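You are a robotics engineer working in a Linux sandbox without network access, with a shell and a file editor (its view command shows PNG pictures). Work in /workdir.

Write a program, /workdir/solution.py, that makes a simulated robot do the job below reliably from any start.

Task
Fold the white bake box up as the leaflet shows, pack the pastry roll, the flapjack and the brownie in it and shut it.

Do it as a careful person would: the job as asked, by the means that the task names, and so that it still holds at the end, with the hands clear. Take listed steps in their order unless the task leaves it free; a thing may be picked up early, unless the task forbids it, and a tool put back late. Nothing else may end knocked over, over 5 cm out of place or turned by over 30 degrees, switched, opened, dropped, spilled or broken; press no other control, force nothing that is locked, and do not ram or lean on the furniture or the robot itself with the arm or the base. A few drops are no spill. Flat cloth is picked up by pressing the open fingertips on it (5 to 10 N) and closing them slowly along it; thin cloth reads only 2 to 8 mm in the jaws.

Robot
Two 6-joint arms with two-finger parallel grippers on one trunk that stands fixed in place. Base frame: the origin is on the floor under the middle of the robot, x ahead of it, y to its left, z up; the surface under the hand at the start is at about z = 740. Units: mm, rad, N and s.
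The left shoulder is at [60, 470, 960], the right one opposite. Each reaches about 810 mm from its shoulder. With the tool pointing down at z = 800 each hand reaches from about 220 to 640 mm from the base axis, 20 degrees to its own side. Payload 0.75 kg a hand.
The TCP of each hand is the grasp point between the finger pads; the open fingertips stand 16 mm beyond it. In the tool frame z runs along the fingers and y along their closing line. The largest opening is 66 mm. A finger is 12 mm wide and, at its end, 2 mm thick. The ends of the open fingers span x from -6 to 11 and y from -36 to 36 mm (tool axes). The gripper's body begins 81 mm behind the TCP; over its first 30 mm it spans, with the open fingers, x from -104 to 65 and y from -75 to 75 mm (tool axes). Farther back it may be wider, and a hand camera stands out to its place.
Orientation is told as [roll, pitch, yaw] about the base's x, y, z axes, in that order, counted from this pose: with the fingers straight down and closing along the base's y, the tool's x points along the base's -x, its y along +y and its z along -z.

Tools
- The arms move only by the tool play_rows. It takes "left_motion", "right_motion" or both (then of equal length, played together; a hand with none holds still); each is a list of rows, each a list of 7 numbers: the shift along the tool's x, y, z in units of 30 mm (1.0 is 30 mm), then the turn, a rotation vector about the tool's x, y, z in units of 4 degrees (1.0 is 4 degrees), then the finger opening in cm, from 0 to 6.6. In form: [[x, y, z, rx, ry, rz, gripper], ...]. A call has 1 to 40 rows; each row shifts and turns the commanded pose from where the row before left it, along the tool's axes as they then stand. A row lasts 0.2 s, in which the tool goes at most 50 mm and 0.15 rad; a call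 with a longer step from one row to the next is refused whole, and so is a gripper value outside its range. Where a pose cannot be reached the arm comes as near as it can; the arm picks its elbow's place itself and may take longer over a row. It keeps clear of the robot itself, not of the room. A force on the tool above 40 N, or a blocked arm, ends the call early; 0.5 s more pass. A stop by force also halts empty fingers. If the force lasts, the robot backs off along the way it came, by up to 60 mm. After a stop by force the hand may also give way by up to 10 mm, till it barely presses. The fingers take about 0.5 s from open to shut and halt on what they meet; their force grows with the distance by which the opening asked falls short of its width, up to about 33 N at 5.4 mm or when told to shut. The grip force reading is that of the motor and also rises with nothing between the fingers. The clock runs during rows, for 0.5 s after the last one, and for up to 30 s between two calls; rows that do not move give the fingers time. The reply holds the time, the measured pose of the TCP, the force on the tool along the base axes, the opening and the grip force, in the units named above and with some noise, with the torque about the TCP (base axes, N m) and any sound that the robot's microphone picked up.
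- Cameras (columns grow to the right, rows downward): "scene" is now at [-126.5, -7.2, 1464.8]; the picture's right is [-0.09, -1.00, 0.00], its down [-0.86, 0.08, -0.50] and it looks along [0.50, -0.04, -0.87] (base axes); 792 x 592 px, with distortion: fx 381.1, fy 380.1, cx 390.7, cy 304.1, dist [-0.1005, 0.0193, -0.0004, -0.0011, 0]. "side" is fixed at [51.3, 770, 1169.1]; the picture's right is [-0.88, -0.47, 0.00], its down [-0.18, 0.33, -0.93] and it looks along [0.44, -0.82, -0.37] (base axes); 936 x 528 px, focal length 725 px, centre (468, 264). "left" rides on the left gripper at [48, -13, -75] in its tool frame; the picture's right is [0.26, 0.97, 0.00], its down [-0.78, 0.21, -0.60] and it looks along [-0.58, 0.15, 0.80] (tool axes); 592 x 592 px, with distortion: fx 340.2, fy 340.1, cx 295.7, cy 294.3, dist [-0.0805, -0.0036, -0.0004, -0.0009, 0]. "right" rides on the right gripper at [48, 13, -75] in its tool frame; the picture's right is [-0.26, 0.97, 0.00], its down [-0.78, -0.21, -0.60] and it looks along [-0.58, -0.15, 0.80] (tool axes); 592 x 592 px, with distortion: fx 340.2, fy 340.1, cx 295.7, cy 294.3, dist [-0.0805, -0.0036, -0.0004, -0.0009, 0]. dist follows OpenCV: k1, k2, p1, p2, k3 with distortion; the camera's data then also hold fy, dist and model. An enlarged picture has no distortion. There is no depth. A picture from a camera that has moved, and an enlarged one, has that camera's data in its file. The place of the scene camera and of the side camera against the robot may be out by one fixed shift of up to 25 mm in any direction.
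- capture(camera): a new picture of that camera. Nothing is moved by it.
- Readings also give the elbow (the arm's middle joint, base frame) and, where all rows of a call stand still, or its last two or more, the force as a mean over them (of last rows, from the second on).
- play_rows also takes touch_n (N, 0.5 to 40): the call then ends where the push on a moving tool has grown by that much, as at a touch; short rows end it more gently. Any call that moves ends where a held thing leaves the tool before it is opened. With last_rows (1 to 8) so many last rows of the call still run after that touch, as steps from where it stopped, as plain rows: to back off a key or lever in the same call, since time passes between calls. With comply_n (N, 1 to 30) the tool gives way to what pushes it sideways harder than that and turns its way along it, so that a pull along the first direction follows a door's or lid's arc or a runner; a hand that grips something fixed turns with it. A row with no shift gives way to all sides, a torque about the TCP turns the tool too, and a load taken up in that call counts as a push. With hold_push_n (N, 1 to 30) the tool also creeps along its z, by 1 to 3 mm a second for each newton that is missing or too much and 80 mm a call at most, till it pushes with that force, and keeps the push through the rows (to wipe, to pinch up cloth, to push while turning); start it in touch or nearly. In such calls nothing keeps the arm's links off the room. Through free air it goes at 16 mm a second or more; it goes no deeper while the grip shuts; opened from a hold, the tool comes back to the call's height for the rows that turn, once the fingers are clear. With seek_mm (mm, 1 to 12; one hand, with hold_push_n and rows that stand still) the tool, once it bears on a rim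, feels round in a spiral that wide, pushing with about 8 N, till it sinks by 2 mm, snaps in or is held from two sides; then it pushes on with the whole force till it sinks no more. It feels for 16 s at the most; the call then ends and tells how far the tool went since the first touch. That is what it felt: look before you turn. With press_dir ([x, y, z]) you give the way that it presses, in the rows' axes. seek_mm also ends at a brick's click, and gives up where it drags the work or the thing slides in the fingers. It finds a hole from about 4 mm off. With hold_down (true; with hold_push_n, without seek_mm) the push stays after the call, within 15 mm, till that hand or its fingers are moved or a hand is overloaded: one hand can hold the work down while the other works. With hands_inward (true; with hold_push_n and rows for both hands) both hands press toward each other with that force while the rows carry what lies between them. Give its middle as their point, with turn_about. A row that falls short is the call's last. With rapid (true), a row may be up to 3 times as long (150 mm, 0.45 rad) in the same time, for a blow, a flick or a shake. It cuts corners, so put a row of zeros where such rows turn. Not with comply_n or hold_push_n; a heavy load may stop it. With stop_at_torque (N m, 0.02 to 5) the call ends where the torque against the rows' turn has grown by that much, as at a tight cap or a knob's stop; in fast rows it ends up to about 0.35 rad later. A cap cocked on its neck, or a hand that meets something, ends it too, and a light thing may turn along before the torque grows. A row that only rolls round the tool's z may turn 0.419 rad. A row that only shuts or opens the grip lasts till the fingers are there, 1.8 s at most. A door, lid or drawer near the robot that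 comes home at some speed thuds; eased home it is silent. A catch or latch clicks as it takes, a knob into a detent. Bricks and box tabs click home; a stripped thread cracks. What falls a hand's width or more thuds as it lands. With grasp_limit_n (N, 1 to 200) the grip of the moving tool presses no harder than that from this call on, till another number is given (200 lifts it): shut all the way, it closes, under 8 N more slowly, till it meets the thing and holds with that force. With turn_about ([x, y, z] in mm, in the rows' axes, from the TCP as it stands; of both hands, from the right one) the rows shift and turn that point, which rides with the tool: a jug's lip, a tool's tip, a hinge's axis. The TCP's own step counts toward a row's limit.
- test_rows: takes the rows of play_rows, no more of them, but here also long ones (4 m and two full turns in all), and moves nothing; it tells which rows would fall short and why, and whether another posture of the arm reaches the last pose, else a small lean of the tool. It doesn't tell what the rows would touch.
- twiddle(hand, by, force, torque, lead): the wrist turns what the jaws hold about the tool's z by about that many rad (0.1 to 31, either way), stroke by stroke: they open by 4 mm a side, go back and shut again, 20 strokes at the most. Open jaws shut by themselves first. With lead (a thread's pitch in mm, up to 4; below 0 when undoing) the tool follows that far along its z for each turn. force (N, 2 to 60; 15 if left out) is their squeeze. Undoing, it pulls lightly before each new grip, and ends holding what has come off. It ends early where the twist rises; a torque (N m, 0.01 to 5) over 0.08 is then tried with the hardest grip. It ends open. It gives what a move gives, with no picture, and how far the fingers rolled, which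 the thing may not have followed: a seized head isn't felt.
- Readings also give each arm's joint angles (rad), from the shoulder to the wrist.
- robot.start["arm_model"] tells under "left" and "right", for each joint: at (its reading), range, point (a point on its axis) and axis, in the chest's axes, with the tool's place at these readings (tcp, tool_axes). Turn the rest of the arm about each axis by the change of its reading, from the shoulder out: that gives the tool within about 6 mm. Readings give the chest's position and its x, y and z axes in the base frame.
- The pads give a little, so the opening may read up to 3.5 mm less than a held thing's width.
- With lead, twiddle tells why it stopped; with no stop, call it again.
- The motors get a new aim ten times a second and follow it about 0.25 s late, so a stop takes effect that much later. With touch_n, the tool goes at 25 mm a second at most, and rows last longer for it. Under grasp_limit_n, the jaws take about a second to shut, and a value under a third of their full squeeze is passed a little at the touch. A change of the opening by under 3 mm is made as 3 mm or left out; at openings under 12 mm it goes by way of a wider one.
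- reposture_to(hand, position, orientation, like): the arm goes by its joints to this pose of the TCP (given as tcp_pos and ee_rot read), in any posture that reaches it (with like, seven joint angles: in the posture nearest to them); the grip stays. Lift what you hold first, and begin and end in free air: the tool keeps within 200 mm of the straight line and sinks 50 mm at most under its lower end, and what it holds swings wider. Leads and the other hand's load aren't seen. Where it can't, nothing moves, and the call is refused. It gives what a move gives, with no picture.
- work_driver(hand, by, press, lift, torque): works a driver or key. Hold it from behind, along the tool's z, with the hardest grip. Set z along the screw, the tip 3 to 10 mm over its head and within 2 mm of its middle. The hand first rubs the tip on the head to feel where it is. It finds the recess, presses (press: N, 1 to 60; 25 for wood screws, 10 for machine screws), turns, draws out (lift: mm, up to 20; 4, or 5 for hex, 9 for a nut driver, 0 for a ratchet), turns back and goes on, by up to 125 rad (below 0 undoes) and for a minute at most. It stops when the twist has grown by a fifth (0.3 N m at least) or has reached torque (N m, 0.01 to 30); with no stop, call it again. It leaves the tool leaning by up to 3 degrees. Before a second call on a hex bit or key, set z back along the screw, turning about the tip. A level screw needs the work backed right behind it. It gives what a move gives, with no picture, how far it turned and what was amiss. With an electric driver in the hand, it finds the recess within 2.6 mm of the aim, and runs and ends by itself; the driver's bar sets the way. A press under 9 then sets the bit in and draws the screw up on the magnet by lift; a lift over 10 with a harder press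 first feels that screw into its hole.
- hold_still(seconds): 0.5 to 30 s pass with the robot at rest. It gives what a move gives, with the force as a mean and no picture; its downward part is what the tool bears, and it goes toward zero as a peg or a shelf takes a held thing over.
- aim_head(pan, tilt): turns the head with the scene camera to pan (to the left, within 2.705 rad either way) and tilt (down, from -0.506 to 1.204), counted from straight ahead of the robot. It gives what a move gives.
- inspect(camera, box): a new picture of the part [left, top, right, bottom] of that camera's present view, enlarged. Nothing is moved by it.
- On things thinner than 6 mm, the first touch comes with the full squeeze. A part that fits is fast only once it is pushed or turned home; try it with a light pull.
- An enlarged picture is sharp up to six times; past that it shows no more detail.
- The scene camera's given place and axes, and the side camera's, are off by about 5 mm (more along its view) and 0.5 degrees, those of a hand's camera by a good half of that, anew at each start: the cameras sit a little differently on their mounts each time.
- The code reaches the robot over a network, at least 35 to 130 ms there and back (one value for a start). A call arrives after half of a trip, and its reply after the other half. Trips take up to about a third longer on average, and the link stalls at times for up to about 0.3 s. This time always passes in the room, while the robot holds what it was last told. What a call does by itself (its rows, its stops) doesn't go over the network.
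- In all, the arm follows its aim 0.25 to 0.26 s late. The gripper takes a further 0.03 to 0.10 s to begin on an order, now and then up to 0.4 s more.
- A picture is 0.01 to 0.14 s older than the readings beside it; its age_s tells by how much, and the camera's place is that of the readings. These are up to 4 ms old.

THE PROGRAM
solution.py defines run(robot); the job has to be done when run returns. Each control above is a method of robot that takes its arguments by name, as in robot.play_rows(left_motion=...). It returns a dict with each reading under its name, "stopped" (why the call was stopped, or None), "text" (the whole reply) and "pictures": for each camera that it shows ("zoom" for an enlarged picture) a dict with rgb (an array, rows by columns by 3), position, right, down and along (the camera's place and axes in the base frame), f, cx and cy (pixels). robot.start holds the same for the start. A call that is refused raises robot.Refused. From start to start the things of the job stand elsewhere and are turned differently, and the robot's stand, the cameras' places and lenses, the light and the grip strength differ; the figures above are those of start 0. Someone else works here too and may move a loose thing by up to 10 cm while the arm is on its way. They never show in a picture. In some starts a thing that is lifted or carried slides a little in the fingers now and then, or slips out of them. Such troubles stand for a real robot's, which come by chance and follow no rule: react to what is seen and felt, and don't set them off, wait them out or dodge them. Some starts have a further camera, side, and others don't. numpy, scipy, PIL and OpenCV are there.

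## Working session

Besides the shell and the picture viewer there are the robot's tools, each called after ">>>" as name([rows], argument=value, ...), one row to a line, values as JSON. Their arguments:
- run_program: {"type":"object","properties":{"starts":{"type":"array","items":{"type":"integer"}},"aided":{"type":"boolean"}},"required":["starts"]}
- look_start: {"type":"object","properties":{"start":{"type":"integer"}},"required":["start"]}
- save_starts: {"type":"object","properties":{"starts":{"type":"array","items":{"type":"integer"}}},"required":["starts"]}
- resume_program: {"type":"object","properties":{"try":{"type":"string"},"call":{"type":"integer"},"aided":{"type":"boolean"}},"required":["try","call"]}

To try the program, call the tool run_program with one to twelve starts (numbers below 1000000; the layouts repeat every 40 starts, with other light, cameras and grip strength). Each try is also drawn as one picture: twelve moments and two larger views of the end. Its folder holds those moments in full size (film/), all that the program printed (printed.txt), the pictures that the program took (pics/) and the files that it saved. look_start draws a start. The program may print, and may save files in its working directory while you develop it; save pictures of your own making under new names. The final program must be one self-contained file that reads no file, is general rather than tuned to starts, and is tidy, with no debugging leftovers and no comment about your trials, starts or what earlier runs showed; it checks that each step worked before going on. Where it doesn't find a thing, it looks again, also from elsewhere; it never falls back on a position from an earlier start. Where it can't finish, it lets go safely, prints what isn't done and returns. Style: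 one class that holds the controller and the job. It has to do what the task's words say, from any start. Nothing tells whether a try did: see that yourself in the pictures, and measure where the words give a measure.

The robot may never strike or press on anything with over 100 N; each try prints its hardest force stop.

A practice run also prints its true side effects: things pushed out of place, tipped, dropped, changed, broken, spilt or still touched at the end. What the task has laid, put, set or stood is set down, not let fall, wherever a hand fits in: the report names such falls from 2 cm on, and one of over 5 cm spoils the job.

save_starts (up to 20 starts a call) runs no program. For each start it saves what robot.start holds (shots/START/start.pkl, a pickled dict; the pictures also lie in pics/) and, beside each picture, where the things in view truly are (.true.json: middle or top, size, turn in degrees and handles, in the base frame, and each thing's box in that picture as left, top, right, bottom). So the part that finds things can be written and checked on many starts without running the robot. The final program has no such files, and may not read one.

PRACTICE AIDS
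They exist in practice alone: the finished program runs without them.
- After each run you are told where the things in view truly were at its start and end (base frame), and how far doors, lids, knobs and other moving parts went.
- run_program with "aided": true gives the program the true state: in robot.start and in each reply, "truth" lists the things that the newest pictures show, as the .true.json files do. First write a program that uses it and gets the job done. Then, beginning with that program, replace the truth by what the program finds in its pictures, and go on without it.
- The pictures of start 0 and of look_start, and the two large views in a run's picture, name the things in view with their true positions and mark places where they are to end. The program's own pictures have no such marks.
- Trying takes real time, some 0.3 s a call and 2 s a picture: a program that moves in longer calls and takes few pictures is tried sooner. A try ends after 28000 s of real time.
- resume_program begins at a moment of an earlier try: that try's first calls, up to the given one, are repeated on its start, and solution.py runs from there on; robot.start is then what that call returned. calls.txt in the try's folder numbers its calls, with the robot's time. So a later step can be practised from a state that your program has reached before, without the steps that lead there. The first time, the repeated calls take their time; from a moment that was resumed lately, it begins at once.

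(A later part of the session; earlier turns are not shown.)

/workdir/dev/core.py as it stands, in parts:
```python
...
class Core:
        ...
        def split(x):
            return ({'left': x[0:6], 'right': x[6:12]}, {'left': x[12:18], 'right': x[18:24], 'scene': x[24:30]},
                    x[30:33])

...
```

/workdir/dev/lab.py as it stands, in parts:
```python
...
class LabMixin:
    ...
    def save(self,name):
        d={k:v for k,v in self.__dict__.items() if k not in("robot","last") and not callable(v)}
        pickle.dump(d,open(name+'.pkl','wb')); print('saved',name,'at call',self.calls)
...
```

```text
truly, parts that move: white bake box right side turns from 90 (shut) to 0 (open) degrees: 0 at the start, 0 to 140.4 on the way, 89.3 at the end; white bake box front wall turns from 90 (shut) to 0 (open) degrees: -0 at the start, -1.9 to 94.7 on the way, 89.4 at the end; white bake box right front ear turns from 90 (shut) to 0 (open) degrees: -0 at the start, -8.6 to 140.6 on the way, 89.6 at the end; white bake box wall top turns from 90 (shut) to 0 (open) degrees: -0 at the start, -0.5 to 97.7 on the way, 88.9 at the end; white bake box inner wall turns from 90 (shut) to 0 (open) degrees: -0 at the start, -0 to 108.5 on the way, 90.3 at the end; white bake box right back ear turns from 90 (shut) to 0 (open) degrees: 0 at the start, -8.8 to 152.2 on the way, 89.4 at the end; white bake box back wall turns from 90 (shut) to 0 (open) degrees: -0 at the start, -0.9 to 90.5 on the way, 87.5 at the end; white bake box left side turns from 90 (shut) to 0 (open) degrees: 0 at the start, 0 to 141.8 on the way, 89.3 at the end
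done: find the flat box
done: measure the right arm
done: draw the box near
done: fold up the nearer side
done: turn the box square
done: measure both arms
done: fold up the other side
done: fold in the right ears
done: fold in the left ears
done: raise the front wall
done: lock the front wall
done: fold the right wing
done: fold the left wing
done: fold the flap
done: raise the back wall
done: pack the pastry roll
done: pack the flapjack
done: pack the brownie
done: shut the lid

start 167: the program ran to its end; ended at 2126 s after 903 calls; force stops 0; side effects: none; picture: runs/104_start167/film.png
truly, at the start (base frame, mm): white bake box middle [437.0, -79.0, 741.0], turned 153.0 degrees; pastry roll middle [352.0, 209.0, 758.0], turned 114.0 degrees; white bake box inside top [436.0, -80.0, 743.0], turned 153.0 degrees; flapjack middle [422.0, 235.0, 755.0], turned 105.0 degrees; brownie middle [495.0, 262.0, 756.0], turned 118.0 degrees; white bake box right side middle [333.0, -26.0, 741.0], turned to 0.0 degrees (shut 90.0, open 0.0); white bake box right back ear middle [288.0, -114.0, 741.0], turned to 0.0 degrees (shut 90.0, open 0.0); white bake box back wall middle [392.0, -168.0, 741.0], turned to -0.0 degrees (shut 90.0, open 0.0); white bake box right front ear middle [378.0, 63.0, 741.0], turned to -0.0 degrees (shut 90.0, open 0.0); white bake box front wall middle [482.0, 10.0, 741.0], turned to -0.0 degrees (shut 90.0, open 0.0); white bake box wall top middle [495.0, 36.0, 741.0], turned to -0.0 degrees (shut 90.0, open 0.0); white bake box right lid wing middle [252.0, -206.0, 741.0], turned to 0.0 degrees (shut 90.0, open 0.0); white bake box lid middle [349.0, -252.0, 741.0], turned to 0.0 degrees (shut 90.0, open 0.0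); white bake box inner wall middle [508.0, 61.0, 741.0], turned to -0.0 degrees (shut 90.0, open 0.0); white bake box left side middle [541.0, -132.0, 741.0], turned to 0.0 degrees (shut 90.0, open 0.0); baking sheet middle [422.0, 235.0, 744.0], turned 110.0 degrees
truly, at the end (base frame, mm): white bake box middle [369.0, -141.0, 741.0], turned -164.0 degrees; pastry roll middle [316.0, -165.0, 757.0], turned 113.0 degrees; white bake box inside top [369.0, -143.0, 743.0], turned -164.0 degrees; flapjack middle [422.0, -129.0, 754.0], turned 107.0 degrees; brownie middle [372.0, -153.0, 755.0], turned 106.0 degrees; orange t-shirt middle [584.0, 554.0, 775.0], its own corners (two of the hem, then the upper outer ends) [[644.0, 578.0, 741.0], [593.0, 531.0, 741.0], [478.0, 565.0, 741.0], [560.0, 593.0, 741.0]], the middle of its top edge [568.0, 575.0, 817.0], 17% lying open; baking sheet middle [422.0, 235.0, 744.0], turned 110.0 degrees; lens cloth middle [537.0, -776.0, 756.0], its own corners [[509.0, -702.0, 741.0], [517.0, -783.0, 741.0], [601.0, -892.0, 741.0], [479.0, -802.0, 741.0]], 24% lying open; white bake box right back ear middle [328.0, -227.0, 767.0], turned to 89.4 degrees (shut 90.0, open 0.0); white bake box back wall middle [390.0, -213.0, 767.0], turned to 87.5 degrees (shut 90.0, open 0.0); white bake box right lid wing middle [286.0, -169.0, 773.0], turned to 88.7 degrees (shut 90.0, open 0.0); white bake box right side middle [281.0, -167.0, 767.0], turned to 89.3 degrees (shut 90.0, open 0.0); white bake box left back ear middle [449.0, -191.0, 767.0], turned to 89.4 degrees (shut 90.0, open 0.0)
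truly, parts that move: white bake box right side turns from 90 (shut) to 0 (open) degrees: 0 at the start, 0 to 140.3 on the way, 89.3 at the end; white bake box right back ear turns from 90 (shut) to 0 (open) degrees: 0 at the start, -8.6 to 152.7 on the way, 89.4 at the end; white bake box back wall turns from 90 (shut) to 0 (open) degrees: -0 at the start, -0.8 to 90.5 on the way, 87.5 at the end; white bake box right front ear turns from 90 (shut) to 0 (open) degrees: -0 at the start, -8.4 to 142.5 on the way, 89.6 at the end; white bake box front wall turns from 90 (shut) to 0 (open) degrees: -0 at the start, -2.3 to 95 on the way, 89.4 at the end; white bake box wall top turns from 90 (shut) to 0 (open) degrees: -0 at the start, -0.6 to 97.9 on the way, 89.2 at the end; white bake box right lid wing turns from 90 (shut) to 0 (open) degrees: 0 at the start, 0 to 153.1 on the way, 88.7 at the end; white bake box lid turns from 90 (shut) to 0 (open) degrees: 0 at the start, -0.3 to 92.6 on the way, 92.6 at the end
done: find the flat box
done: measure the right arm
done: draw the box near
done: fold up the nearer side
done: turn the box square
done: measure both arms
done: fold up the other side
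done: fold in the right ears
done: fold in the left ears
done: raise the front wall
done: lock the front wall
done: fold the right wing
done: fold the left wing
done: fold the flap
done: raise the back wall
done: pack the pastry roll
done: pack the flapjack
done: pack the brownie
done: shut the lid

start 168: the program ran to its end; ended at 2875 s after 1290 calls; force stops 2, the hardest at 40 N; side effects: none; picture: runs/104_start168/film.png
truly, at the start (base frame, mm): white bake box middle [390.0, -115.0, 741.0], turned 140.0 degrees; pastry roll middle [459.0, 240.0, 758.0], turned -113.0 degrees; white bake box inside top [389.0, -117.0, 743.0], turned 140.0 degrees; flapjack middle [392.0, 274.0, 755.0], turned -122.0 degrees; brownie middle [323.0, 310.0, 756.0], turned -109.0 degrees; white bake box right side middle [300.0, -41.0, 741.0], turned to 0.0 degrees (shut 90.0, open 0.0); white bake box right front ear middle [364.0, 36.0, 741.0], turned to -0.0 degrees (shut 90.0, open 0.0); white bake box front wall middle [454.0, -38.0, 741.0], turned to -0.0 degrees (shut 90.0, open 0.0); white bake box right back ear middle [237.0, -117.0, 741.0], turned to 0.0 degrees (shut 90.0, open 0.0); white bake box back wall middle [327.0, -192.0, 741.0], turned to -0.0 degrees (shut 90.0, open 0.0); white bake box wall top middle [472.0, -16.0, 741.0], turned to -0.0 degrees (shut 90.0, open 0.0); baking sheet middle [392.0, 274.0, 744.0], turned -117.0 degrees; white bake box inner wall middle [490.0, 6.0, 741.0], turned to -0.0 degrees (shut 90.0, open 0.0); white bake box left side middle [481.0, -190.0, 741.0], turned to 0.0 degrees (shut 90.0, open 0.0); white bake box left front ear middle [544.0, -113.0, 741.0], turned to -0.0 degrees (shut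 90.0, open 0.0); white bake box right lid wing middle [183.0, -200.0, 741.0], turned to 0.0 degrees (shut 90.0, open 0.0)
truly, at the end (base frame, mm): white bake box middle [357.0, -142.0, 741.0], turned -163.0 degrees; pastry roll middle [299.0, -162.0, 757.0], turned -67.0 degrees; white bake box inside top [357.0, -143.0, 743.0], turned -163.0 degrees; flapjack middle [412.0, -132.0, 754.0], turned 104.0 degrees; brownie middle [358.0, -150.0, 755.0], turned -163.0 degrees; orange t-shirt middle [534.0, 604.0, 775.0], its own corners (two of the hem, then the upper outer ends) [[593.0, 629.0, 741.0], [543.0, 581.0, 741.0], [428.0, 615.0, 741.0], [509.0, 643.0, 741.0]], the middle of its top edge [518.0, 625.0, 817.0], 17% lying open; baking sheet middle [392.0, 274.0, 744.0], turned -117.0 degrees; lens cloth middle [487.0, -726.0, 756.0], its own corners [[459.0, -651.0, 741.0], [468.0, -732.0, 741.0], [552.0, -842.0, 741.0], [429.0, -752.0, 741.0]], 24% lying open; white bake box right back ear middle [317.0, -228.0, 767.0], turned to 89.4 degrees (shut 90.0, open 0.0); white bake box back wall middle [379.0, -214.0, 767.0], turned to 87.5 degrees (shut 90.0, open 0.0); white bake box right lid wing middle [274.0, -171.0, 773.0], turned to 89.0 degrees (shut 90.0, open 0.0); white bake box right side middle [269.0, -168.0, 767.0], turned to 89.3 degrees (shut 90.0, open 0.0); white bake box left back ear middle [438.0, -191.0, 767.0], turned to 89.4 degrees (shut 90.0, open 0.0)
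truly, parts that move: white bake box right side turns from 90 (shut) to 0 (open) degrees: 0 at the start, 0 to 138.4 on the way, 89.3 at the end; white bake box right front ear turns from 90 (shut) to 0 (open) degrees: -0 at the start, -5.5 to 142.4 on the way, 89.6 at the end; white bake box front wall turns from 90 (shut) to 0 (open) degrees: -0 at the start, -1.7 to 96.2 on the way, 89.4 at the end; white bake box right back ear turns from 90 (shut) to 0 (open) degrees: 0 at the start, -5.6 to 151.8 on the way, 89.4 at the end; white bake box back wall turns from 90 (shut) to 0 (open) degrees: -0 at the start, -1.2 to 90.5 on the way, 87.5 at the end; white bake box wall top turns from 90 (shut) to 0 (open) degrees: -0 at the start, -0.5 to 94.4 on the way, 89 at the end; white bake box inner wall turns from 90 (shut) to 0 (open) degrees: -0 at the start, -0 to 109 on the way, 90.2 at the end; white bake box left side turns from 90 (shut) to 0 (open) degrees: 0 at the start, 0 to 142 on the way, 89.3 at the end
done: find the flat box
done: measure the right arm
done: draw the box near
done: fold up the nearer side
done: turn the box square
done: measure both arms
done: fold up the other side
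done: fold in the right ears
done: fold in the left ears
done: raise the front wall
pressing no harder, as stopped in row 1 (right hand): the force on the tool passed its limit at 40 N (the readings are from after the stop); the commanded pose is now the measured one
done: lock the front wall
trying again, as stopped in row 2 (right hand): the force on the tool passed its limit at 40 N (the readings are from after the stop); the commanded pose is now the measured one
done: fold the right wing
done: fold the left wing
done: fold the flap
done: raise the back wall
done: pack the pastry roll
done: pack the flapjack
done: pack the brownie
done: shut the lid

start 169: the program ran to its end; ended at 2311 s after 963 calls; force stops 1, the hardest at 40 N; side effects: none; picture: runs/104_start169/film.png
truly, at the start (base frame, mm): white bake box middle [421.0, -256.0, 741.0], turned 157.0 degrees; pastry roll middle [423.0, 109.0, 758.0], turned 164.0 degrees; white bake box inside top [420.0, -258.0, 743.0], turned 157.0 degrees; flapjack middle [448.0, 180.0, 755.0], turned 155.0 degrees; brownie middle [475.0, 253.0, 756.0], turned 168.0 degrees; white bake box right side middle [313.0, -210.0, 741.0], turned to 0.0 degrees (shut 90.0, open 0.0); baking sheet middle [448.0, 180.0, 744.0], turned 160.0 degrees; white bake box front wall middle [460.0, -165.0, 741.0], turned to -0.0 degrees (shut 90.0, open 0.0); white bake box right front ear middle [353.0, -118.0, 741.0], turned to -0.0 degrees (shut 90.0, open 0.0); white bake box back wall middle [381.0, -348.0, 741.0], turned to -0.0 degrees (shut 90.0, open 0.0); white bake box right back ear middle [274.0, -301.0, 741.0], turned to 0.0 degrees (shut 90.0, open 0.0); white bake box wall top middle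 [472.0, -138.0, 741.0], turned to -0.0 degrees (shut 90.0, open 0.0); white bake box inner wall middle [483.0, -112.0, 741.0], turned to -0.0 degrees (shut 90.0, open 0.0); white bake box left side middle [529.0, -303.0, 741.0], turned to 0.0 degrees (shut 90.0, open 0.0); white bake box left front ear middle [568.0, -211.0, 741.0], turned to -0.0 degrees (shut 90.0, open 0.0); white bake box left back ear middle [489.0, -394.0, 741.0], turned to 0.0 degrees (shut 90.0, open 0.0)
truly, at the end (base frame, mm): white bake box middle [359.0, -142.0, 741.0], turned -164.0 degrees; pastry roll middle [307.0, -160.0, 757.0], turned 111.0 degrees; white bake box inside top [360.0, -143.0, 743.0], turned -164.0 degrees; flapjack middle [415.0, -129.0, 754.0], turned 106.0 degrees; brownie middle [364.0, -155.0, 755.0], turned 107.0 degrees; orange t-shirt middle [534.0, 454.0, 775.0], its own corners (two of the hem, then the upper outer ends) [[594.0, 478.0, 741.0], [543.0, 431.0, 741.0], [428.0, 465.0, 741.0], [510.0, 493.0, 741.0]], the middle of its top edge [518.0, 475.0, 817.0], 17% lying open; white bake box right back ear middle [319.0, -228.0, 767.0], turned to 89.4 degrees (shut 90.0, open 0.0); baking sheet middle [448.0, 180.0, 744.0], turned 160.0 degrees; white bake box back wall middle [380.0, -214.0, 767.0], turned to 87.5 degrees (shut 90.0, open 0.0); lens cloth middle [487.0, -876.0, 756.0], its own corners [[459.0, -802.0, 741.0], [467.0, -883.0, 741.0], [551.0, -992.0, 741.0], [429.0, -902.0, 741.0]], 24% lying open; white bake box right lid wing middle [278.0, -170.0, 773.0], turned to 92.5 degrees (shut 90.0, open 0.0); white bake box right side middle [271.0, -168.0, 767.0], turned to 89.3 degrees (shut 90.0, open 0.0); white bake box left back ear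 middle [440.0, -192.0, 767.0], turned to 89.4 degrees (shut 90.0, open 0.0)
truly, parts that move: white bake box right side turns from 90 (shut) to 0 (open) degrees: 0 at the start, 0 to 139.8 on the way, 89.3 at the end; white bake box front wall turns from 90 (shut) to 0 (open) degrees: -0 at the start, -4.7 to 94.4 on the way, 89.4 at the end; white bake box right front ear turns from 90 (shut) to 0 (open) degrees: -0 at the start, -7.4 to 139.7 on the way, 89.6 at the end; white bake box back wall turns from 90 (shut) to 0 (open) degrees: -0 at the start, -0.9 to 90.5 on the way, 87.5 at the end; white bake box right back ear turns from 90 (shut) to 0 (open) degrees: 0 at the start, -7.6 to 151.4 on the way, 89.4 at the end; white bake box wall top turns from 90 (shut) to 0 (open) degrees: -0 at the start, -0.3 to 97.7 on the way, 89.6 at the end; white bake box inner wall turns from 90 (shut) to 0 (open) degrees: -0 at the start, -0 to 110.4 on the way, 89.6 at the end; white bake box left side turns from 90 (shut) to 0 (open) degrees: 0 at the start, 0 to 141.9 on the way, 89.3 at the end
done: find the flat box
done: measure the right arm
done: draw the box near
done: fold up the nearer side
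done: turn the box square
done: measure both arms
done: fold up the other side
done: fold in the right ears
done: fold in the left ears
done: raise the front wall
pressing no harder, as stopped in row 1 (right hand): the force on the tool passed its limit at 40 N (the readings are from after the stop); the commanded pose is now the measured one
done: lock the front wall
done: fold the right wing
done: fold the left wing
done: fold the flap
done: raise the back wall
done: pack the pastry roll
done: pack the flapjack
done: pack the brownie
done: shut the lid

start 170: the program ran to its end; ended at 2230 s after 980 calls; force stops 0; side effects: none; picture: runs/104_start170/film.png
truly, at the start (base frame, mm): white bake box middle [397.0, -114.0, 741.0], turned 154.0 degrees; pastry roll middle [502.0, 290.0, 758.0], turned 21.0 degrees; white bake box inside top [396.0, -116.0, 743.0], turned 154.0 degrees; flapjack middle [524.0, 218.0, 755.0], turned 12.0 degrees; brownie middle [547.0, 143.0, 756.0], turned 25.0 degrees; white bake box right side middle [292.0, -62.0, 741.0], turned to 0.0 degrees (shut 90.0, open 0.0); white bake box right front ear middle [337.0, 27.0, 741.0], turned to -0.0 degrees (shut 90.0, open 0.0); white bake box front wall middle [441.0, -25.0, 741.0], turned to -0.0 degrees (shut 90.0, open 0.0); white bake box right back ear middle [248.0, -151.0, 741.0], turned to 0.0 degrees (shut 90.0, open 0.0); white bake box back wall middle [353.0, -204.0, 741.0], turned to -0.0 degrees (shut 90.0, open 0.0); white bake box wall top middle [454.0, 1.0, 741.0], turned to -0.0 degrees (shut 90.0, open 0.0); white bake box inner wall middle [467.0, 26.0, 741.0], turned to -0.0 degrees (shut 90.0, open 0.0); white bake box left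 side middle [502.0, -166.0, 741.0], turned to 0.0 degrees (shut 90.0, open 0.0); baking sheet middle [524.0, 218.0, 744.0], turned 17.0 degrees; white bake box left front ear middle [546.0, -77.0, 741.0], turned to -0.0 degrees (shut 90.0, open 0.0); white bake box right lid wing middle [214.0, -244.0, 741.0], turned to 0.0 degrees (shut 90.0, open 0.0)
truly, at the end (base frame, mm): white bake box middle [354.0, -140.0, 741.0], turned -162.0 degrees; pastry roll middle [299.0, -155.0, 757.0], turned -70.0 degrees; white bake box inside top [355.0, -141.0, 743.0], turned -162.0 degrees; flapjack middle [411.0, -128.0, 754.0], turned -75.0 degrees; brownie middle [361.0, -146.0, 755.0], turned 18.0 degrees; orange t-shirt middle [534.0, 504.0, 775.0], its own corners (two of the hem, then the upper outer ends) [[594.0, 528.0, 741.0], [543.0, 481.0, 741.0], [428.0, 515.0, 741.0], [510.0, 543.0, 741.0]], the middle of its top edge [518.0, 525.0, 817.0], 17% lying open; white bake box right back ear middle [316.0, -227.0, 767.0], turned to 89.4 degrees (shut 90.0, open 0.0); lens cloth middle [487.0, -826.0, 756.0], its own corners [[459.0, -752.0, 741.0], [467.0, -833.0, 741.0], [551.0, -942.0, 741.0], [429.0, -852.0, 741.0]], 24% lying open; baking sheet middle [524.0, 218.0, 744.0], turned 17.0 degrees; white bake box back wall middle [377.0, -211.0, 767.0], turned to 87.5 degrees (shut 90.0, open 0.0); white bake box right lid wing middle [273.0, -170.0, 773.0], turned to 90.4 degrees (shut 90.0, open 0.0); white bake box right side middle [267.0, -168.0, 767.0], turned to 89.3 degrees (shut 90.0, open 0.0); white bake box left back ear middle [436.0, -188.0, 767.0], turned to 89.4 degrees (shut 90.0, open 0.0)
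truly, parts that move: white bake box right side turns from 90 (shut) to 0 (open) degrees: 0 at the start, 0 to 141.5 on the way, 89.3 at the end; white bake box right front ear turns from 90 (shut) to 0 (open) degrees: -0 at the start, -11.1 to 140.7 on the way, 89.6 at the end; white bake box front wall turns from 90 (shut) to 0 (open) degrees: -0 at the start, -2 to 93.8 on the way, 89.4 at the end; white bake box right back ear turns from 90 (shut) to 0 (open) degrees: 0 at the start, -11.3 to 152.4 on the way, 89.4 at the end; white bake box back wall turns from 90 (shut) to 0 (open) degrees: -0 at the start, -1 to 90.5 on the way, 87.5 at the end; white bake box wall top turns from 90 (shut) to 0 (open) degrees: -0 at the start, -0.4 to 90.1 on the way, 88.7 at the end; white bake box inner wall turns from 90 (shut) to 0 (open) degrees: -0 at the start, -1.1 to 108.6 on the way, 90.5 at the end; white bake box left side turns from 90 (shut) to 0 (open) degrees: 0 at the start, 0 to 142.3 on the way, 89.3 at the end
done: find the flat box
done: measure the right arm
done: draw the box near
done: fold up the nearer side
done: turn the box square
done: measure both arms
done: fold up the other side
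done: fold in the right ears
done: fold in the left ears
done: raise the front wall
done: lock the front wall
done: fold the right wing
done: fold the left wing
done: fold the flap
done: raise the back wall
done: pack the pastry roll
done: pack the flapjack
done: pack the brownie
done: shut the lid
```

```bash
cd /workdir; python - <<'E'
from PIL import Image, ImageDraw
import glob
m=Image.new('RGB',(1800,1200))
for i,s in enumerate(range(159,171)):
    f=sorted(glob.glob(f'runs/104_start{s}/pics/*_zoom.png'),key=lambda p:int(p.split('/')[-1].split('_')[0]))[-1]
    x=Image.open(f).convert('RGB'); w,h=x.size; x=x.crop((int(w*.18),int(h*.12),int(w*.82),int(h*.88))).resize((450,400)); ImageDraw.Draw(x).text((5,5),str(s),fill='red'); m.paste(x,((i%4)*450,(i//4)*400))
m.save('pics/ends104.png')
E
grep -n "reposture" runs/104_start168/calls.txt | awk '{print $1,$2}' | cut -d: -f2 | tr '\n' ';'
```

```text
1 0.8;4 10.1;5 10.9;9 29.3;48 114.1;62 152.1;75 185.1;169 350.2;200 420.1;236 521.1;336 699.1;373 818.5;411 931.2;457 1047.0;461 1059.5;474 1095.2;522 1184.8;523 1185.7;536 1219.0;539 1234.7;565 1291.0;632 1391.1;633 1391.9;634 1392.7;636 1394.7;641 1407.1;654 1443.5;715 1569.2;767 1681.7;804 1760.4;838 1835.9;873 1914.8;955 2054.9;1001 2158.5;1066 2281.8;1100 2349.1;1124 2435.3;1127 2449.2;1154 2517.8;1181 2586.7;1224 2706.3;1265 2804.9;1269 2817.6;1289 2875.1;
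```

View /workdir/pics/ends104.png

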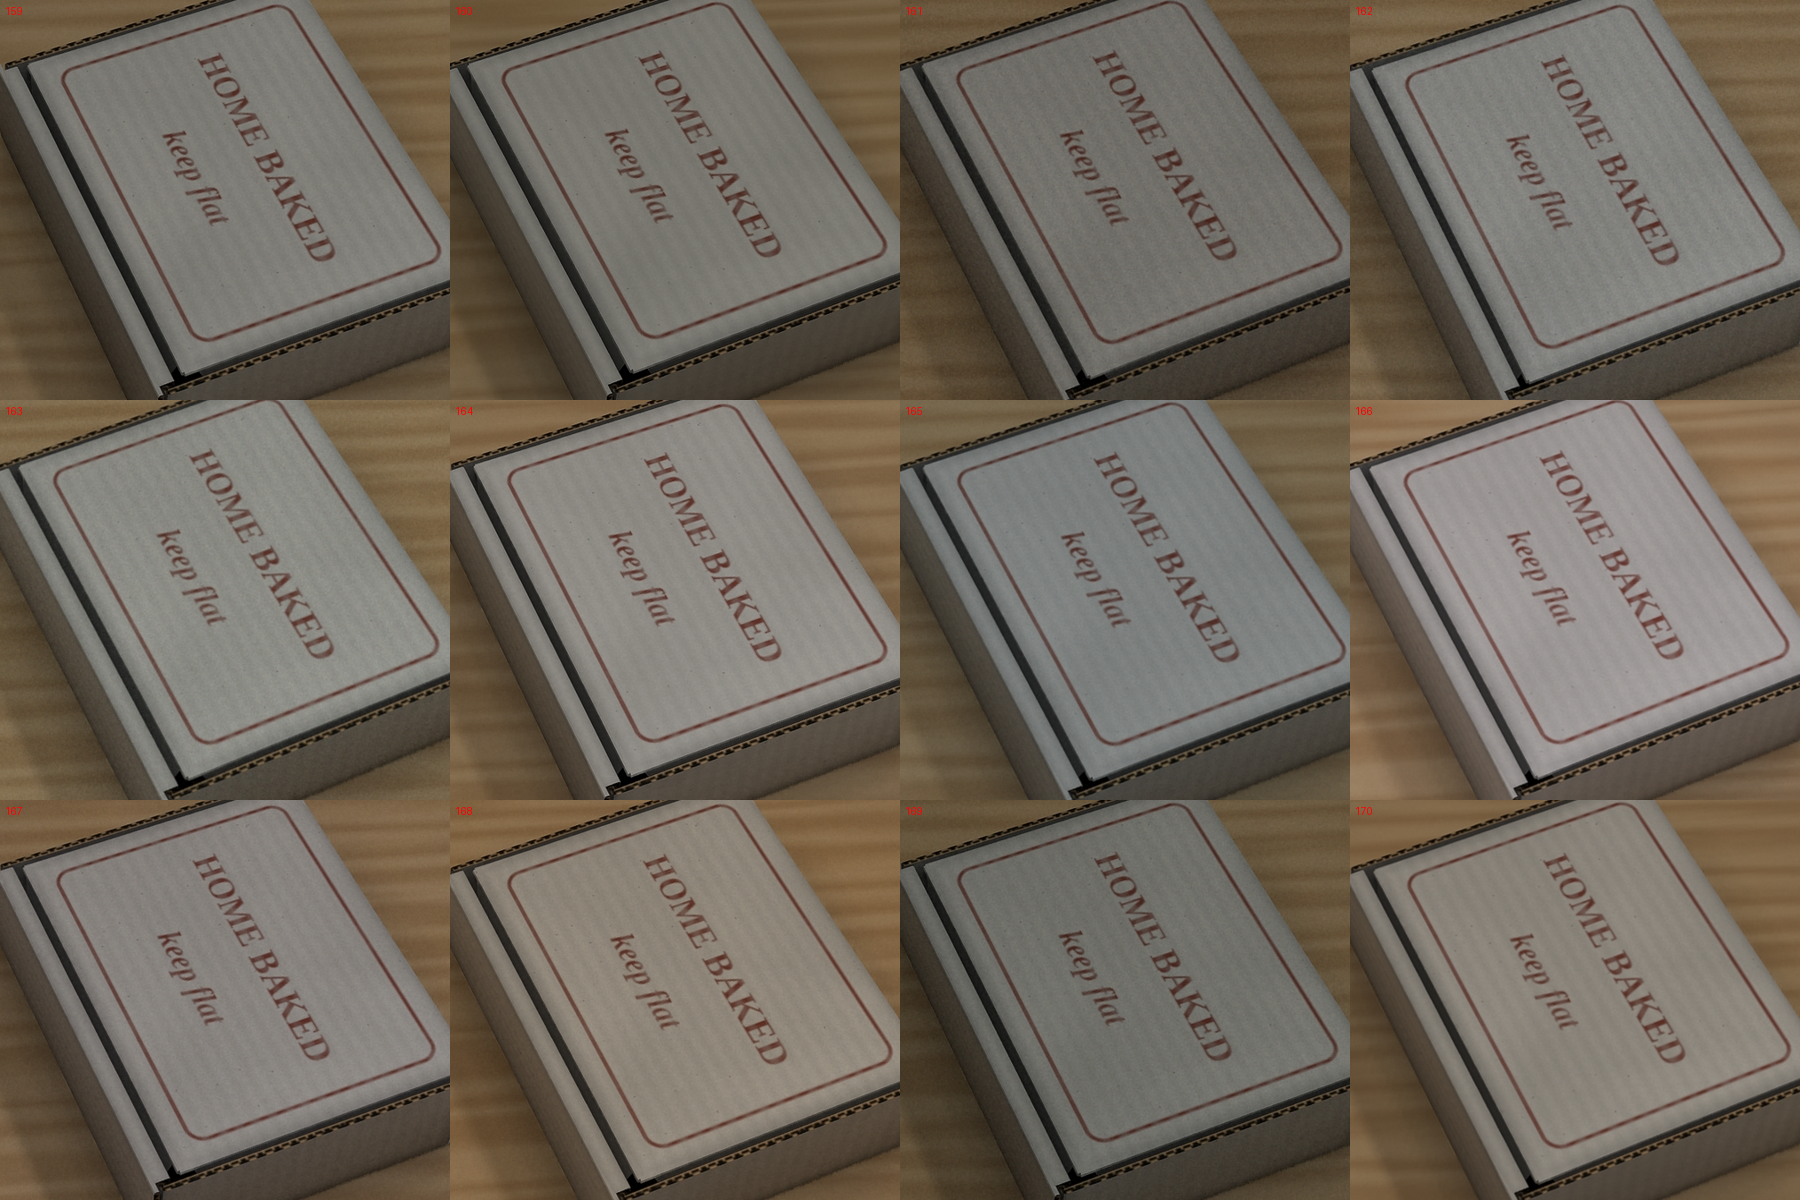

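```bash
cd /workdir; cmp solution.py dev/final_104.py && echo same
```

```text
same
```

>>> run_program(starts=[171,172,173,174,175,176,177,178,179,180,181,182])

```text
start 171: the program ran to its end; ended at 2342 s after 1039 calls; force stops 0; side effects: none; picture: runs/105_start171/film.png
truly, at the start (base frame, mm): white bake box middle [404.0, -85.0, 741.0], turned 178.0 degrees; pastry roll middle [397.0, 326.0, 758.0], turned 32.0 degrees; white bake box inside top [404.0, -87.0, 743.0], turned 178.0 degrees; flapjack middle [433.0, 260.0, 755.0], turned 23.0 degrees; brownie middle [470.0, 192.0, 756.0], turned 36.0 degrees; baking sheet middle [433.0, 260.0, 744.0], turned 28.0 degrees; orange t-shirt middle [534.0, 554.0, 775.0], its own corners (two of the hem, then the upper outer ends) [[593.0, 579.0, 741.0], [543.0, 531.0, 741.0], [428.0, 565.0, 741.0], [509.0, 593.0, 741.0]], the middle of its top edge [518.0, 575.0, 817.0], 17% lying open; white bake box right side middle [287.0, -81.0, 741.0], turned to 0.0 degrees (shut 90.0, open 0.0); white bake box right front ear middle [290.0, 19.0, 741.0], turned to -0.0 degrees (shut 90.0, open 0.0); white bake box right back ear middle [283.0, -181.0, 741.0], turned to 0.0 degrees (shut 90.0, open 0.0); white bake box front wall middle [407.0, 14.0, 741.0], turned to -0.0 degrees (shut 90.0, open 0.0); white bake box wall top middle [408.0, 43.0, 741.0], turned to -0.0 degrees (shut 90.0, open 0.0); white bake box inner wall middle [409.0, 72.0, 741.0], turned to -0.0 degrees (shut 90.0, open 0.0); white bake box back wall middle [400.0, -185.0, 741.0], turned to -0.0 degrees (shut 90.0, open 0.0); white bake box right lid wing middle [291.0, -279.0, 741.0], turned to 0.0 degrees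 (shut 90.0, open 0.0); white bake box left side middle [521.0, -89.0, 741.0], turned to 0.0 degrees (shut 90.0, open 0.0)
truly, at the end (base frame, mm): white bake box middle [366.0, -137.0, 741.0], turned -163.0 degrees; pastry roll middle [314.0, -156.0, 757.0], turned -73.0 degrees; white bake box inside top [367.0, -139.0, 743.0], turned -163.0 degrees; flapjack middle [421.0, -127.0, 754.0], turned -72.0 degrees; brownie middle [373.0, -144.0, 755.0], turned 17.0 degrees; orange t-shirt middle [534.0, 554.0, 775.0], its own corners (two of the hem, then the upper outer ends) [[593.0, 579.0, 741.0], [543.0, 531.0, 741.0], [428.0, 565.0, 741.0], [509.0, 593.0, 741.0]], the middle of its top edge [518.0, 575.0, 817.0], 17% lying open; baking sheet middle [433.0, 260.0, 744.0], turned 28.0 degrees; lens cloth middle [487.0, -776.0, 756.0], its own corners [[459.0, -701.0, 741.0], [468.0, -782.0, 741.0], [552.0, -892.0, 741.0], [429.0, -802.0, 741.0]], 24% lying open; white bake box right back ear middle [326.0, -223.0, 767.0], turned to 89.4 degrees (shut 90.0, open 0.0); white bake box back wall middle [388.0, -209.0, 767.0], turned to 87.5 degrees (shut 90.0, open 0.0); white bake box right lid wing middle [284.0, -166.0, 774.0], turned to 91.2 degrees (shut 90.0, open 0.0); white bake box left back ear middle [447.0, -187.0, 767.0], turned to 89.4 degrees (shut 90.0, open 0.0); white bake box right side middle [278.0, -164.0, 767.0], turned to 89.4 degrees (shut 90.0, open 0.0)
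truly, parts that move: white bake box right side turns from 90 (shut) to 0 (open) degrees: 0 at the start, 0 to 140.9 on the way, 89.4 at the end; white bake box right front ear turns from 90 (shut) to 0 (open) degrees: -0 at the start, -9.7 to 142.6 on the way, 89.6 at the end; white bake box right back ear turns from 90 (shut) to 0 (open) degrees: 0 at the start, -9.9 to 152.6 on the way, 89.4 at the end; white bake box front wall turns from 90 (shut) to 0 (open) degrees: -0 at the start, -1.1 to 92.1 on the way, 89.4 at the end; white bake box wall top turns from 90 (shut) to 0 (open) degrees: -0 at the start, -0.4 to 96.9 on the way, 88.8 at the end; white bake box inner wall turns from 90 (shut) to 0 (open) degrees: -0 at the start, -1.2 to 109.7 on the way, 90.4 at the end; white bake box back wall turns from 90 (shut) to 0 (open) degrees: -0 at the start, -0.9 to 90.5 on the way, 87.5 at the end; white bake box right lid wing turns from 90 (shut) to 0 (open) degrees: 0 at the start, 0 to 155.3 on the way, 91.2 at the end
done: find the flat box
done: measure the right arm
done: draw the box near
done: fold up the nearer side
done: turn the box square
done: measure both arms
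done: fold up the other side
done: fold in the right ears
done: fold in the left ears
done: raise the front wall
done: lock the front wall
done: fold the right wing
done: fold the left wing
done: fold the flap
done: raise the back wall
done: pack the pastry roll
done: pack the flapjack
done: pack the brownie
done: shut the lid

start 172: the program ran to its end; ended at 2150 s after 898 calls; force stops 1, the hardest at 40 N; side effects: none; picture: runs/105_start172/film.png
truly, at the start (base frame, mm): white bake box middle [448.0, -120.0, 741.0], turned -158.0 degrees; pastry roll middle [469.0, 172.0, 758.0], turned -98.0 degrees; white bake box inside top [449.0, -122.0, 743.0], turned -158.0 degrees; flapjack middle [396.0, 188.0, 755.0], turned -107.0 degrees; brownie middle [320.0, 205.0, 756.0], turned -94.0 degrees; white bake box right side middle [340.0, -164.0, 741.0], turned to 0.0 degrees (shut 90.0, open 0.0); white bake box right front ear middle [302.0, -72.0, 741.0], turned to -0.0 degrees (shut 90.0, open 0.0); white bake box front wall middle [411.0, -28.0, 741.0], turned to -0.0 degrees (shut 90.0, open 0.0); white bake box right back ear middle [378.0, -256.0, 741.0], turned to 0.0 degrees (shut 90.0, open 0.0); baking sheet middle [396.0, 188.0, 744.0], turned -102.0 degrees; white bake box wall top middle [400.0, -1.0, 741.0], turned to -0.0 degrees (shut 90.0, open 0.0); white bake box inner wall middle [389.0, 25.0, 741.0], turned to -0.0 degrees (shut 90.0, open 0.0); white bake box back wall middle [486.0, -213.0, 741.0], turned to -0.0 degrees (shut 90.0, open 0.0); white bake box left side middle [557.0, -76.0, 741.0], turned to 0.0 degrees (shut 90.0, open 0.0); white bake box right lid wing middle [425.0, -343.0, 741.0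], turned to 0.0 degrees (shut 90.0, open 0.0); white bake box left front ear middle [519.0, 17.0, 741.0], turned to -0.0 degrees (shut 90.0, open 0.0)
truly, at the end (base frame, mm): white bake box middle [358.0, -137.0, 741.0], turned -162.0 degrees; pastry roll middle [305.0, -156.0, 757.0], turned -68.0 degrees; white bake box inside top [359.0, -139.0, 743.0], turned -162.0 degrees; flapjack middle [416.0, -123.0, 754.0], turned -75.0 degrees; brownie middle [364.0, -144.0, 755.0], turned -162.0 degrees; orange t-shirt middle [584.0, 504.0, 775.0], its own corners (two of the hem, then the upper outer ends) [[644.0, 528.0, 741.0], [593.0, 481.0, 741.0], [478.0, 515.0, 741.0], [560.0, 543.0, 741.0]], the middle of its top edge [568.0, 525.0, 817.0], 17% lying open; white bake box right back ear middle [320.0, -224.0, 767.0], turned to 89.4 degrees (shut 90.0, open 0.0); baking sheet middle [396.0, 188.0, 744.0], turned -102.0 degrees; white bake box back wall middle [381.0, -209.0, 767.0], turned to 87.5 degrees (shut 90.0, open 0.0); lens cloth middle [537.0, -826.0, 756.0], its own corners [[509.0, -752.0, 741.0], [517.0, -833.0, 741.0], [601.0, -942.0, 741.0], [479.0, -852.0, 741.0]], 24% lying open; white bake box right lid wing middle [276.0, -167.0, 773.0], turned to 87.9 degrees (shut 90.0, open 0.0); white bake box right side middle [271.0, -165.0, 767.0], turned to 89.2 degrees (shut 90.0, open 0.0); white bake box left back ear middle [440.0, -185.0, 767.0], turned to 89.4 degrees (shut 90.0, open 0.0)
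truly, parts that move: white bake box right side turns from 90 (shut) to 0 (open) degrees: 0 at the start, 0 to 139.9 on the way, 89.2 at the end; white bake box right front ear turns from 90 (shut) to 0 (open) degrees: -0 at the start, -7.6 to 141.9 on the way, 89.6 at the end; white bake box front wall turns from 90 (shut) to 0 (open) degrees: -0 at the start, -1.3 to 93.6 on the way, 89.4 at the end; white bake box right back ear turns from 90 (shut) to 0 (open) degrees: 0 at the start, -7.9 to 152.3 on the way, 89.4 at the end; white bake box wall top turns from 90 (shut) to 0 (open) degrees: -0 at the start, -0.4 to 97.1 on the way, 88.7 at the end; white bake box inner wall turns from 90 (shut) to 0 (open) degrees: -0 at the start, -0 to 108.9 on the way, 90.5 at the end; white bake box back wall turns from 90 (shut) to 0 (open) degrees: -0 at the start, -1 to 90.5 on the way, 87.5 at the end; white bake box left side turns from 90 (shut) to 0 (open) degrees: 0 at the start, 0 to 143.2 on the way, 89.2 at the end
done: find the flat box
done: measure the right arm
done: draw the box near
done: fold up the nearer side
done: turn the box square
done: measure both arms
done: fold up the other side
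done: fold in the right ears
done: fold in the left ears
done: raise the front wall
pressing no harder, as stopped in row 1 (right hand): the force on the tool passed its limit at 40 N (the readings are from after the stop); the commanded pose is now the measured one
done: lock the front wall
done: fold the right wing
done: fold the left wing
done: fold the flap
done: raise the back wall
done: pack the pastry roll
done: pack the flapjack
done: pack the brownie
done: shut the lid

start 173: the program ran to its end; ended at 2124 s after 898 calls; force stops 0; side effects: none; picture: runs/105_start173/film.png
truly, at the start (base frame, mm): white bake box middle [437.0, -146.0, 741.0], turned -161.0 degrees; pastry roll middle [523.0, 175.0, 758.0], turned -105.0 degrees; white bake box inside top [437.0, -147.0, 743.0], turned -161.0 degrees; flapjack middle [453.0, 200.0, 755.0], turned -114.0 degrees; brownie middle [379.0, 226.0, 756.0], turned -101.0 degrees; white bake box right front ear middle [293.0, -90.0, 741.0], turned to -0.0 degrees (shut 90.0, open 0.0); white bake box right side middle [326.0, -184.0, 741.0], turned to 0.0 degrees (shut 90.0, open 0.0); white bake box front wall middle [404.0, -51.0, 741.0], turned to -0.0 degrees (shut 90.0, open 0.0); white bake box wall top middle [394.0, -24.0, 741.0], turned to -0.0 degrees (shut 90.0, open 0.0); white bake box inner wall middle [385.0, 3.0, 741.0], turned to -0.0 degrees (shut 90.0, open 0.0); baking sheet middle [453.0, 200.0, 744.0], turned -109.0 degrees; white bake box right back ear middle [359.0, -278.0, 741.0], turned to 0.0 degrees (shut 90.0, open 0.0); white bake box back wall middle [469.0, -240.0, 741.0], turned to -0.0 degrees (shut 90.0, open 0.0); white bake box left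 front ear middle [514.0, -13.0, 741.0], turned to -0.0 degrees (shut 90.0, open 0.0); white bake box left side middle [547.0, -107.0, 741.0], turned to 0.0 degrees (shut 90.0, open 0.0); white bake box right lid wing middle [401.0, -367.0, 741.0], turned to 0.0 degrees (shut 90.0, open 0.0)
truly, at the end (base frame, mm): white bake box middle [365.0, -135.0, 741.0], turned -162.0 degrees; pastry roll middle [312.0, -154.0, 757.0], turned -71.0 degrees; white bake box inside top [366.0, -137.0, 743.0], turned -162.0 degrees; flapjack middle [420.0, -122.0, 754.0], turned -72.0 degrees; brownie middle [371.0, -145.0, 755.0], turned -162.0 degrees; orange t-shirt middle [584.0, 504.0, 775.0], its own corners (two of the hem, then the upper outer ends) [[644.0, 528.0, 741.0], [593.0, 481.0, 741.0], [478.0, 515.0, 741.0], [560.0, 543.0, 741.0]], the middle of its top edge [568.0, 525.0, 817.0], 17% lying open; white bake box right back ear middle [327.0, -222.0, 767.0], turned to 89.5 degrees (shut 90.0, open 0.0); baking sheet middle [453.0, 200.0, 744.0], turned -109.0 degrees; lens cloth middle [537.0, -826.0, 756.0], its own corners [[509.0, -752.0, 741.0], [517.0, -833.0, 741.0], [601.0, -942.0, 741.0], [479.0, -852.0, 741.0]], 24% lying open; white bake box back wall middle [389.0, -207.0, 767.0], turned to 87.5 degrees (shut 90.0, open 0.0); white bake box right lid wing middle [284.0, -166.0, 772.0], turned to 91.5 degrees (shut 90.0, open 0.0); white bake box right side middle [278.0, -164.0, 767.0], turned to 89.3 degrees (shut 90.0, open 0.0); white bake box left back ear middle [448.0, -183.0, 767.0], turned to 89.5 degrees (shut 90.0, open 0.0)
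truly, parts that move: white bake box right front ear turns from 90 (shut) to 0 (open) degrees: -0 at the start, -2.6 to 146.4 on the way, 89.6 at the end; white bake box right side turns from 90 (shut) to 0 (open) degrees: 0 at the start, 0 to 136.5 on the way, 89.3 at the end; white bake box front wall turns from 90 (shut) to 0 (open) degrees: -0 at the start, -1.5 to 100.6 on the way, 89.4 at the end; white bake box wall top turns from 90 (shut) to 0 (open) degrees: -0 at the start, -0.5 to 94.7 on the way, 88.3 at the end; white bake box inner wall turns from 90 (shut) to 0 (open) degrees: -0 at the start, -0 to 110 on the way, 90.9 at the end; white bake box right back ear turns from 90 (shut) to 0 (open) degrees: 0 at the start, -2.7 to 152.3 on the way, 89.5 at the end; white bake box back wall turns from 90 (shut) to 0 (open) degrees: -0 at the start, -0.9 to 90.5 on the way, 87.5 at the end; white bake box left front ear turns from 90 (shut) to 0 (open) degrees: -0 at the start, -7.2 to 138.7 on the way, 89.6 at the end
done: find the flat box
done: measure the right arm
done: draw the box near
done: fold up the nearer side
done: turn the box square
done: measure both arms
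done: fold up the other side
done: fold in the right ears
done: fold in the left ears
done: raise the front wall
done: lock the front wall
done: fold the right wing
done: fold the left wing
done: fold the flap
done: raise the back wall
done: pack the pastry roll
done: pack the flapjack
done: pack the brownie
done: shut the lid

start 174: the program ran to its end; ended at 2365 s after 985 calls; force stops 1, the hardest at 40 N; side effects: none; picture: runs/105_start174/film.png
truly, at the start (base frame, mm): white bake box middle [412.0, -156.0, 741.0], turned 167.0 degrees; pastry roll middle [448.0, 158.0, 758.0], turned -147.0 degrees; white bake box inside top [412.0, -158.0, 743.0], turned 167.0 degrees; flapjack middle [412.0, 224.0, 755.0], turned -156.0 degrees; brownie middle [374.0, 292.0, 756.0], turned -143.0 degrees; white bake box right side middle [298.0, -130.0, 741.0], turned to 0.0 degrees (shut 90.0, open 0.0); white bake box right front ear middle [320.0, -32.0, 741.0], turned to -0.0 degrees (shut 90.0, open 0.0); white bake box front wall middle [434.0, -59.0, 741.0], turned to -0.0 degrees (shut 90.0, open 0.0); white bake box wall top middle [441.0, -30.0, 741.0], turned to -0.0 degrees (shut 90.0, open 0.0); white bake box right back ear middle [276.0, -227.0, 741.0], turned to 0.0 degrees (shut 90.0, open 0.0); white bake box inner wall middle [447.0, -3.0, 741.0], turned to -0.0 degrees (shut 90.0, open 0.0); white bake box back wall middle [390.0, -253.0, 741.0], turned to -0.0 degrees (shut 90.0, open 0.0); baking sheet middle [412.0, 224.0, 744.0], turned -151.0 degrees; white bake box left side middle [526.0, -182.0, 741.0], turned to 0.0 degrees (shut 90.0, open 0.0); white bake box left front ear middle [548.0, -84.0, 741.0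], turned to -0.0 degrees (shut 90.0, open 0.0); white bake box right lid wing middle [265.0, -325.0, 741.0], turned to 0.0 degrees (shut 90.0, open 0.0)
truly, at the end (base frame, mm): white bake box middle [363.0, -140.0, 741.0], turned -163.0 degrees; pastry roll middle [311.0, -162.0, 757.0], turned 110.0 degrees; white bake box inside top [364.0, -142.0, 743.0], turned -163.0 degrees; flapjack middle [419.0, -128.0, 754.0], turned 108.0 degrees; brownie middle [368.0, -149.0, 755.0], turned -162.0 degrees; orange t-shirt middle [534.0, 554.0, 775.0], its own corners (two of the hem, then the upper outer ends) [[594.0, 578.0, 741.0], [543.0, 531.0, 741.0], [428.0, 565.0, 741.0], [510.0, 593.0, 741.0]], the middle of its top edge [518.0, 575.0, 817.0], 17% lying open; lens cloth middle [487.0, -776.0, 756.0], its own corners [[459.0, -702.0, 741.0], [467.0, -783.0, 741.0], [551.0, -892.0, 741.0], [429.0, -802.0, 741.0]], 24% lying open; baking sheet middle [412.0, 224.0, 744.0], turned -151.0 degrees; white bake box right back ear middle [324.0, -227.0, 767.0], turned to 89.4 degrees (shut 90.0, open 0.0); white bake box back wall middle [386.0, -212.0, 767.0], turned to 87.5 degrees (shut 90.0, open 0.0); white bake box right lid wing middle [282.0, -170.0, 773.0], turned to 92.1 degrees (shut 90.0, open 0.0); white bake box right side middle [276.0, -168.0, 767.0], turned to 89.2 degrees (shut 90.0, open 0.0); white bake box left back ear middle [445.0, -189.0, 767.0], turned to 89.5 degrees (shut 90.0, open 0.0)
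truly, parts that move: white bake box right side turns from 90 (shut) to 0 (open) degrees: 0 at the start, 0 to 140.2 on the way, 89.2 at the end; white bake box right front ear turns from 90 (shut) to 0 (open) degrees: -0 at the start, -8.2 to 142.1 on the way, 89.6 at the end; white bake box front wall turns from 90 (shut) to 0 (open) degrees: -0 at the start, -2 to 93.5 on the way, 89.5 at the end; white bake box wall top turns from 90 (shut) to 0 (open) degrees: -0 at the start, -0.5 to 88.1 on the way, 85.4 at the end; white bake box right back ear turns from 90 (shut) to 0 (open) degrees: 0 at the start, -8.4 to 152.7 on the way, 89.4 at the end; white bake box inner wall turns from 90 (shut) to 0 (open) degrees: -0 at the start, -1.2 to 121.1 on the way, 93.8 at the end; white bake box back wall turns from 90 (shut) to 0 (open) degrees: -0 at the start, -0.3 to 90.5 on the way, 87.5 at the end; white bake box left side turns from 90 (shut) to 0 (open) degrees: 0 at the start, 0 to 140.6 on the way, 89.2 at the end
done: find the flat box
done: measure the right arm
done: draw the box near
trying again, as stopped in row 2 (right hand): the force on the tool passed its limit at 40 N (the readings are from after the stop); the commanded pose is now the measured one
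done: fold up the nearer side
done: turn the box square
done: measure both arms
done: fold up the other side
done: fold in the right ears
done: fold in the left ears
done: raise the front wall
done: lock the front wall
done: fold the right wing
done: fold the left wing
done: fold the flap
done: raise the back wall
done: pack the pastry roll
done: pack the flapjack
done: pack the brownie
done: shut the lid

start 175: the program ran to its end; ended at 2328 s after 994 calls; force stops 1, the hardest at 40 N; side effects: none; picture: runs/105_start175/film.png
truly, at the start (base frame, mm): white bake box middle [395.0, -103.0, 741.0], turned 175.0 degrees; pastry roll middle [490.0, 331.0, 758.0], turned 2.0 degrees; white bake box inside top [395.0, -105.0, 743.0], turned 175.0 degrees; flapjack middle [487.0, 256.0, 755.0], turned -7.0 degrees; brownie middle [484.0, 178.0, 756.0], turned 6.0 degrees; white bake box right side middle [278.0, -92.0, 741.0], turned to 0.0 degrees (shut 90.0, open 0.0); white bake box front wall middle [404.0, -4.0, 741.0], turned to -0.0 degrees (shut 90.0, open 0.0); white bake box right front ear middle [288.0, 8.0, 741.0], turned to -0.0 degrees (shut 90.0, open 0.0); white bake box back wall middle [385.0, -202.0, 741.0], turned to -0.0 degrees (shut 90.0, open 0.0); baking sheet middle [487.0, 256.0, 744.0], turned -2.0 degrees; white bake box wall top middle [407.0, 25.0, 741.0], turned to -0.0 degrees (shut 90.0, open 0.0); white bake box right back ear middle [269.0, -191.0, 741.0], turned to 0.0 degrees (shut 90.0, open 0.0); white bake box inner wall middle [409.0, 53.0, 741.0], turned to -0.0 degrees (shut 90.0, open 0.0); white bake box left side middle [511.0, -114.0, 741.0], turned to 0.0 degrees (shut 90.0,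 open 0.0); white bake box left front ear middle [521.0, -14.0, 741.0], turned to -0.0 degrees (shut 90.0, open 0.0); white bake box left back ear middle [502.0, -213.0, 741.0], turned to 0.0 degrees (shut 90.0, open 0.0)
truly, at the end (base frame, mm): white bake box middle [360.0, -138.0, 741.0], turned -163.0 degrees; pastry roll middle [304.0, -158.0, 757.0], turned -69.0 degrees; white bake box inside top [361.0, -139.0, 743.0], turned -163.0 degrees; flapjack middle [413.0, -127.0, 754.0], turned -73.0 degrees; brownie middle [364.0, -149.0, 755.0], turned -72.0 degrees; orange t-shirt middle [534.0, 554.0, 775.0], its own corners (two of the hem, then the upper outer ends) [[593.0, 579.0, 741.0], [543.0, 531.0, 741.0], [428.0, 565.0, 741.0], [509.0, 593.0, 741.0]], the middle of its top edge [518.0, 575.0, 817.0], 17% lying open; lens cloth middle [487.0, -776.0, 756.0], its own corners [[459.0, -701.0, 741.0], [468.0, -782.0, 741.0], [552.0, -892.0, 741.0], [429.0, -802.0, 741.0]], 24% lying open; baking sheet middle [487.0, 256.0, 744.0], turned -2.0 degrees; white bake box right back ear middle [321.0, -224.0, 767.0], turned to 89.4 degrees (shut 90.0, open 0.0); white bake box back wall middle [383.0, -210.0, 767.0], turned to 87.5 degrees (shut 90.0, open 0.0); white bake box right lid wing middle [278.0, -168.0, 773.0], turned to 88.2 degrees (shut 90.0, open 0.0); white bake box right side middle [273.0, -165.0, 767.0], turned to 89.3 degrees (shut 90.0, open 0.0); white bake box left back ear middle [442.0, -187.0, 767.0], turned to 89.4 degrees (shut 90.0, open 0.0)
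truly, parts that move: white bake box right side turns from 90 (shut) to 0 (open) degrees: 0 at the start, 0 to 140.4 on the way, 89.3 at the end; white bake box front wall turns from 90 (shut) to 0 (open) degrees: -0 at the start, -2.4 to 94.2 on the way, 89.4 at the end; white bake box right front ear turns from 90 (shut) to 0 (open) degrees: -0 at the start, -8.6 to 142.4 on the way, 89.6 at the end; white bake box back wall turns from 90 (shut) to 0 (open) degrees: -0 at the start, -1 to 90.5 on the way, 87.5 at the end; white bake box wall top turns from 90 (shut) to 0 (open) degrees: -0 at the start, -0.5 to 97.5 on the way, 89.2 at the end; white bake box right back ear turns from 90 (shut) to 0 (open) degrees: 0 at the start, -8.8 to 153 on the way, 89.4 at the end; white bake box inner wall turns from 90 (shut) to 0 (open) degrees: -0 at the start, -1.1 to 109 on the way, 90 at the end; white bake box left side turns from 90 (shut) to 0 (open) degrees: 0 at the start, 0 to 140.5 on the way, 89.3 at the end
done: find the flat box
done: measure the right arm
done: draw the box near
done: fold up the nearer side
done: turn the box square
done: measure both arms
done: fold up the other side
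done: fold in the right ears
done: fold in the left ears
done: raise the front wall
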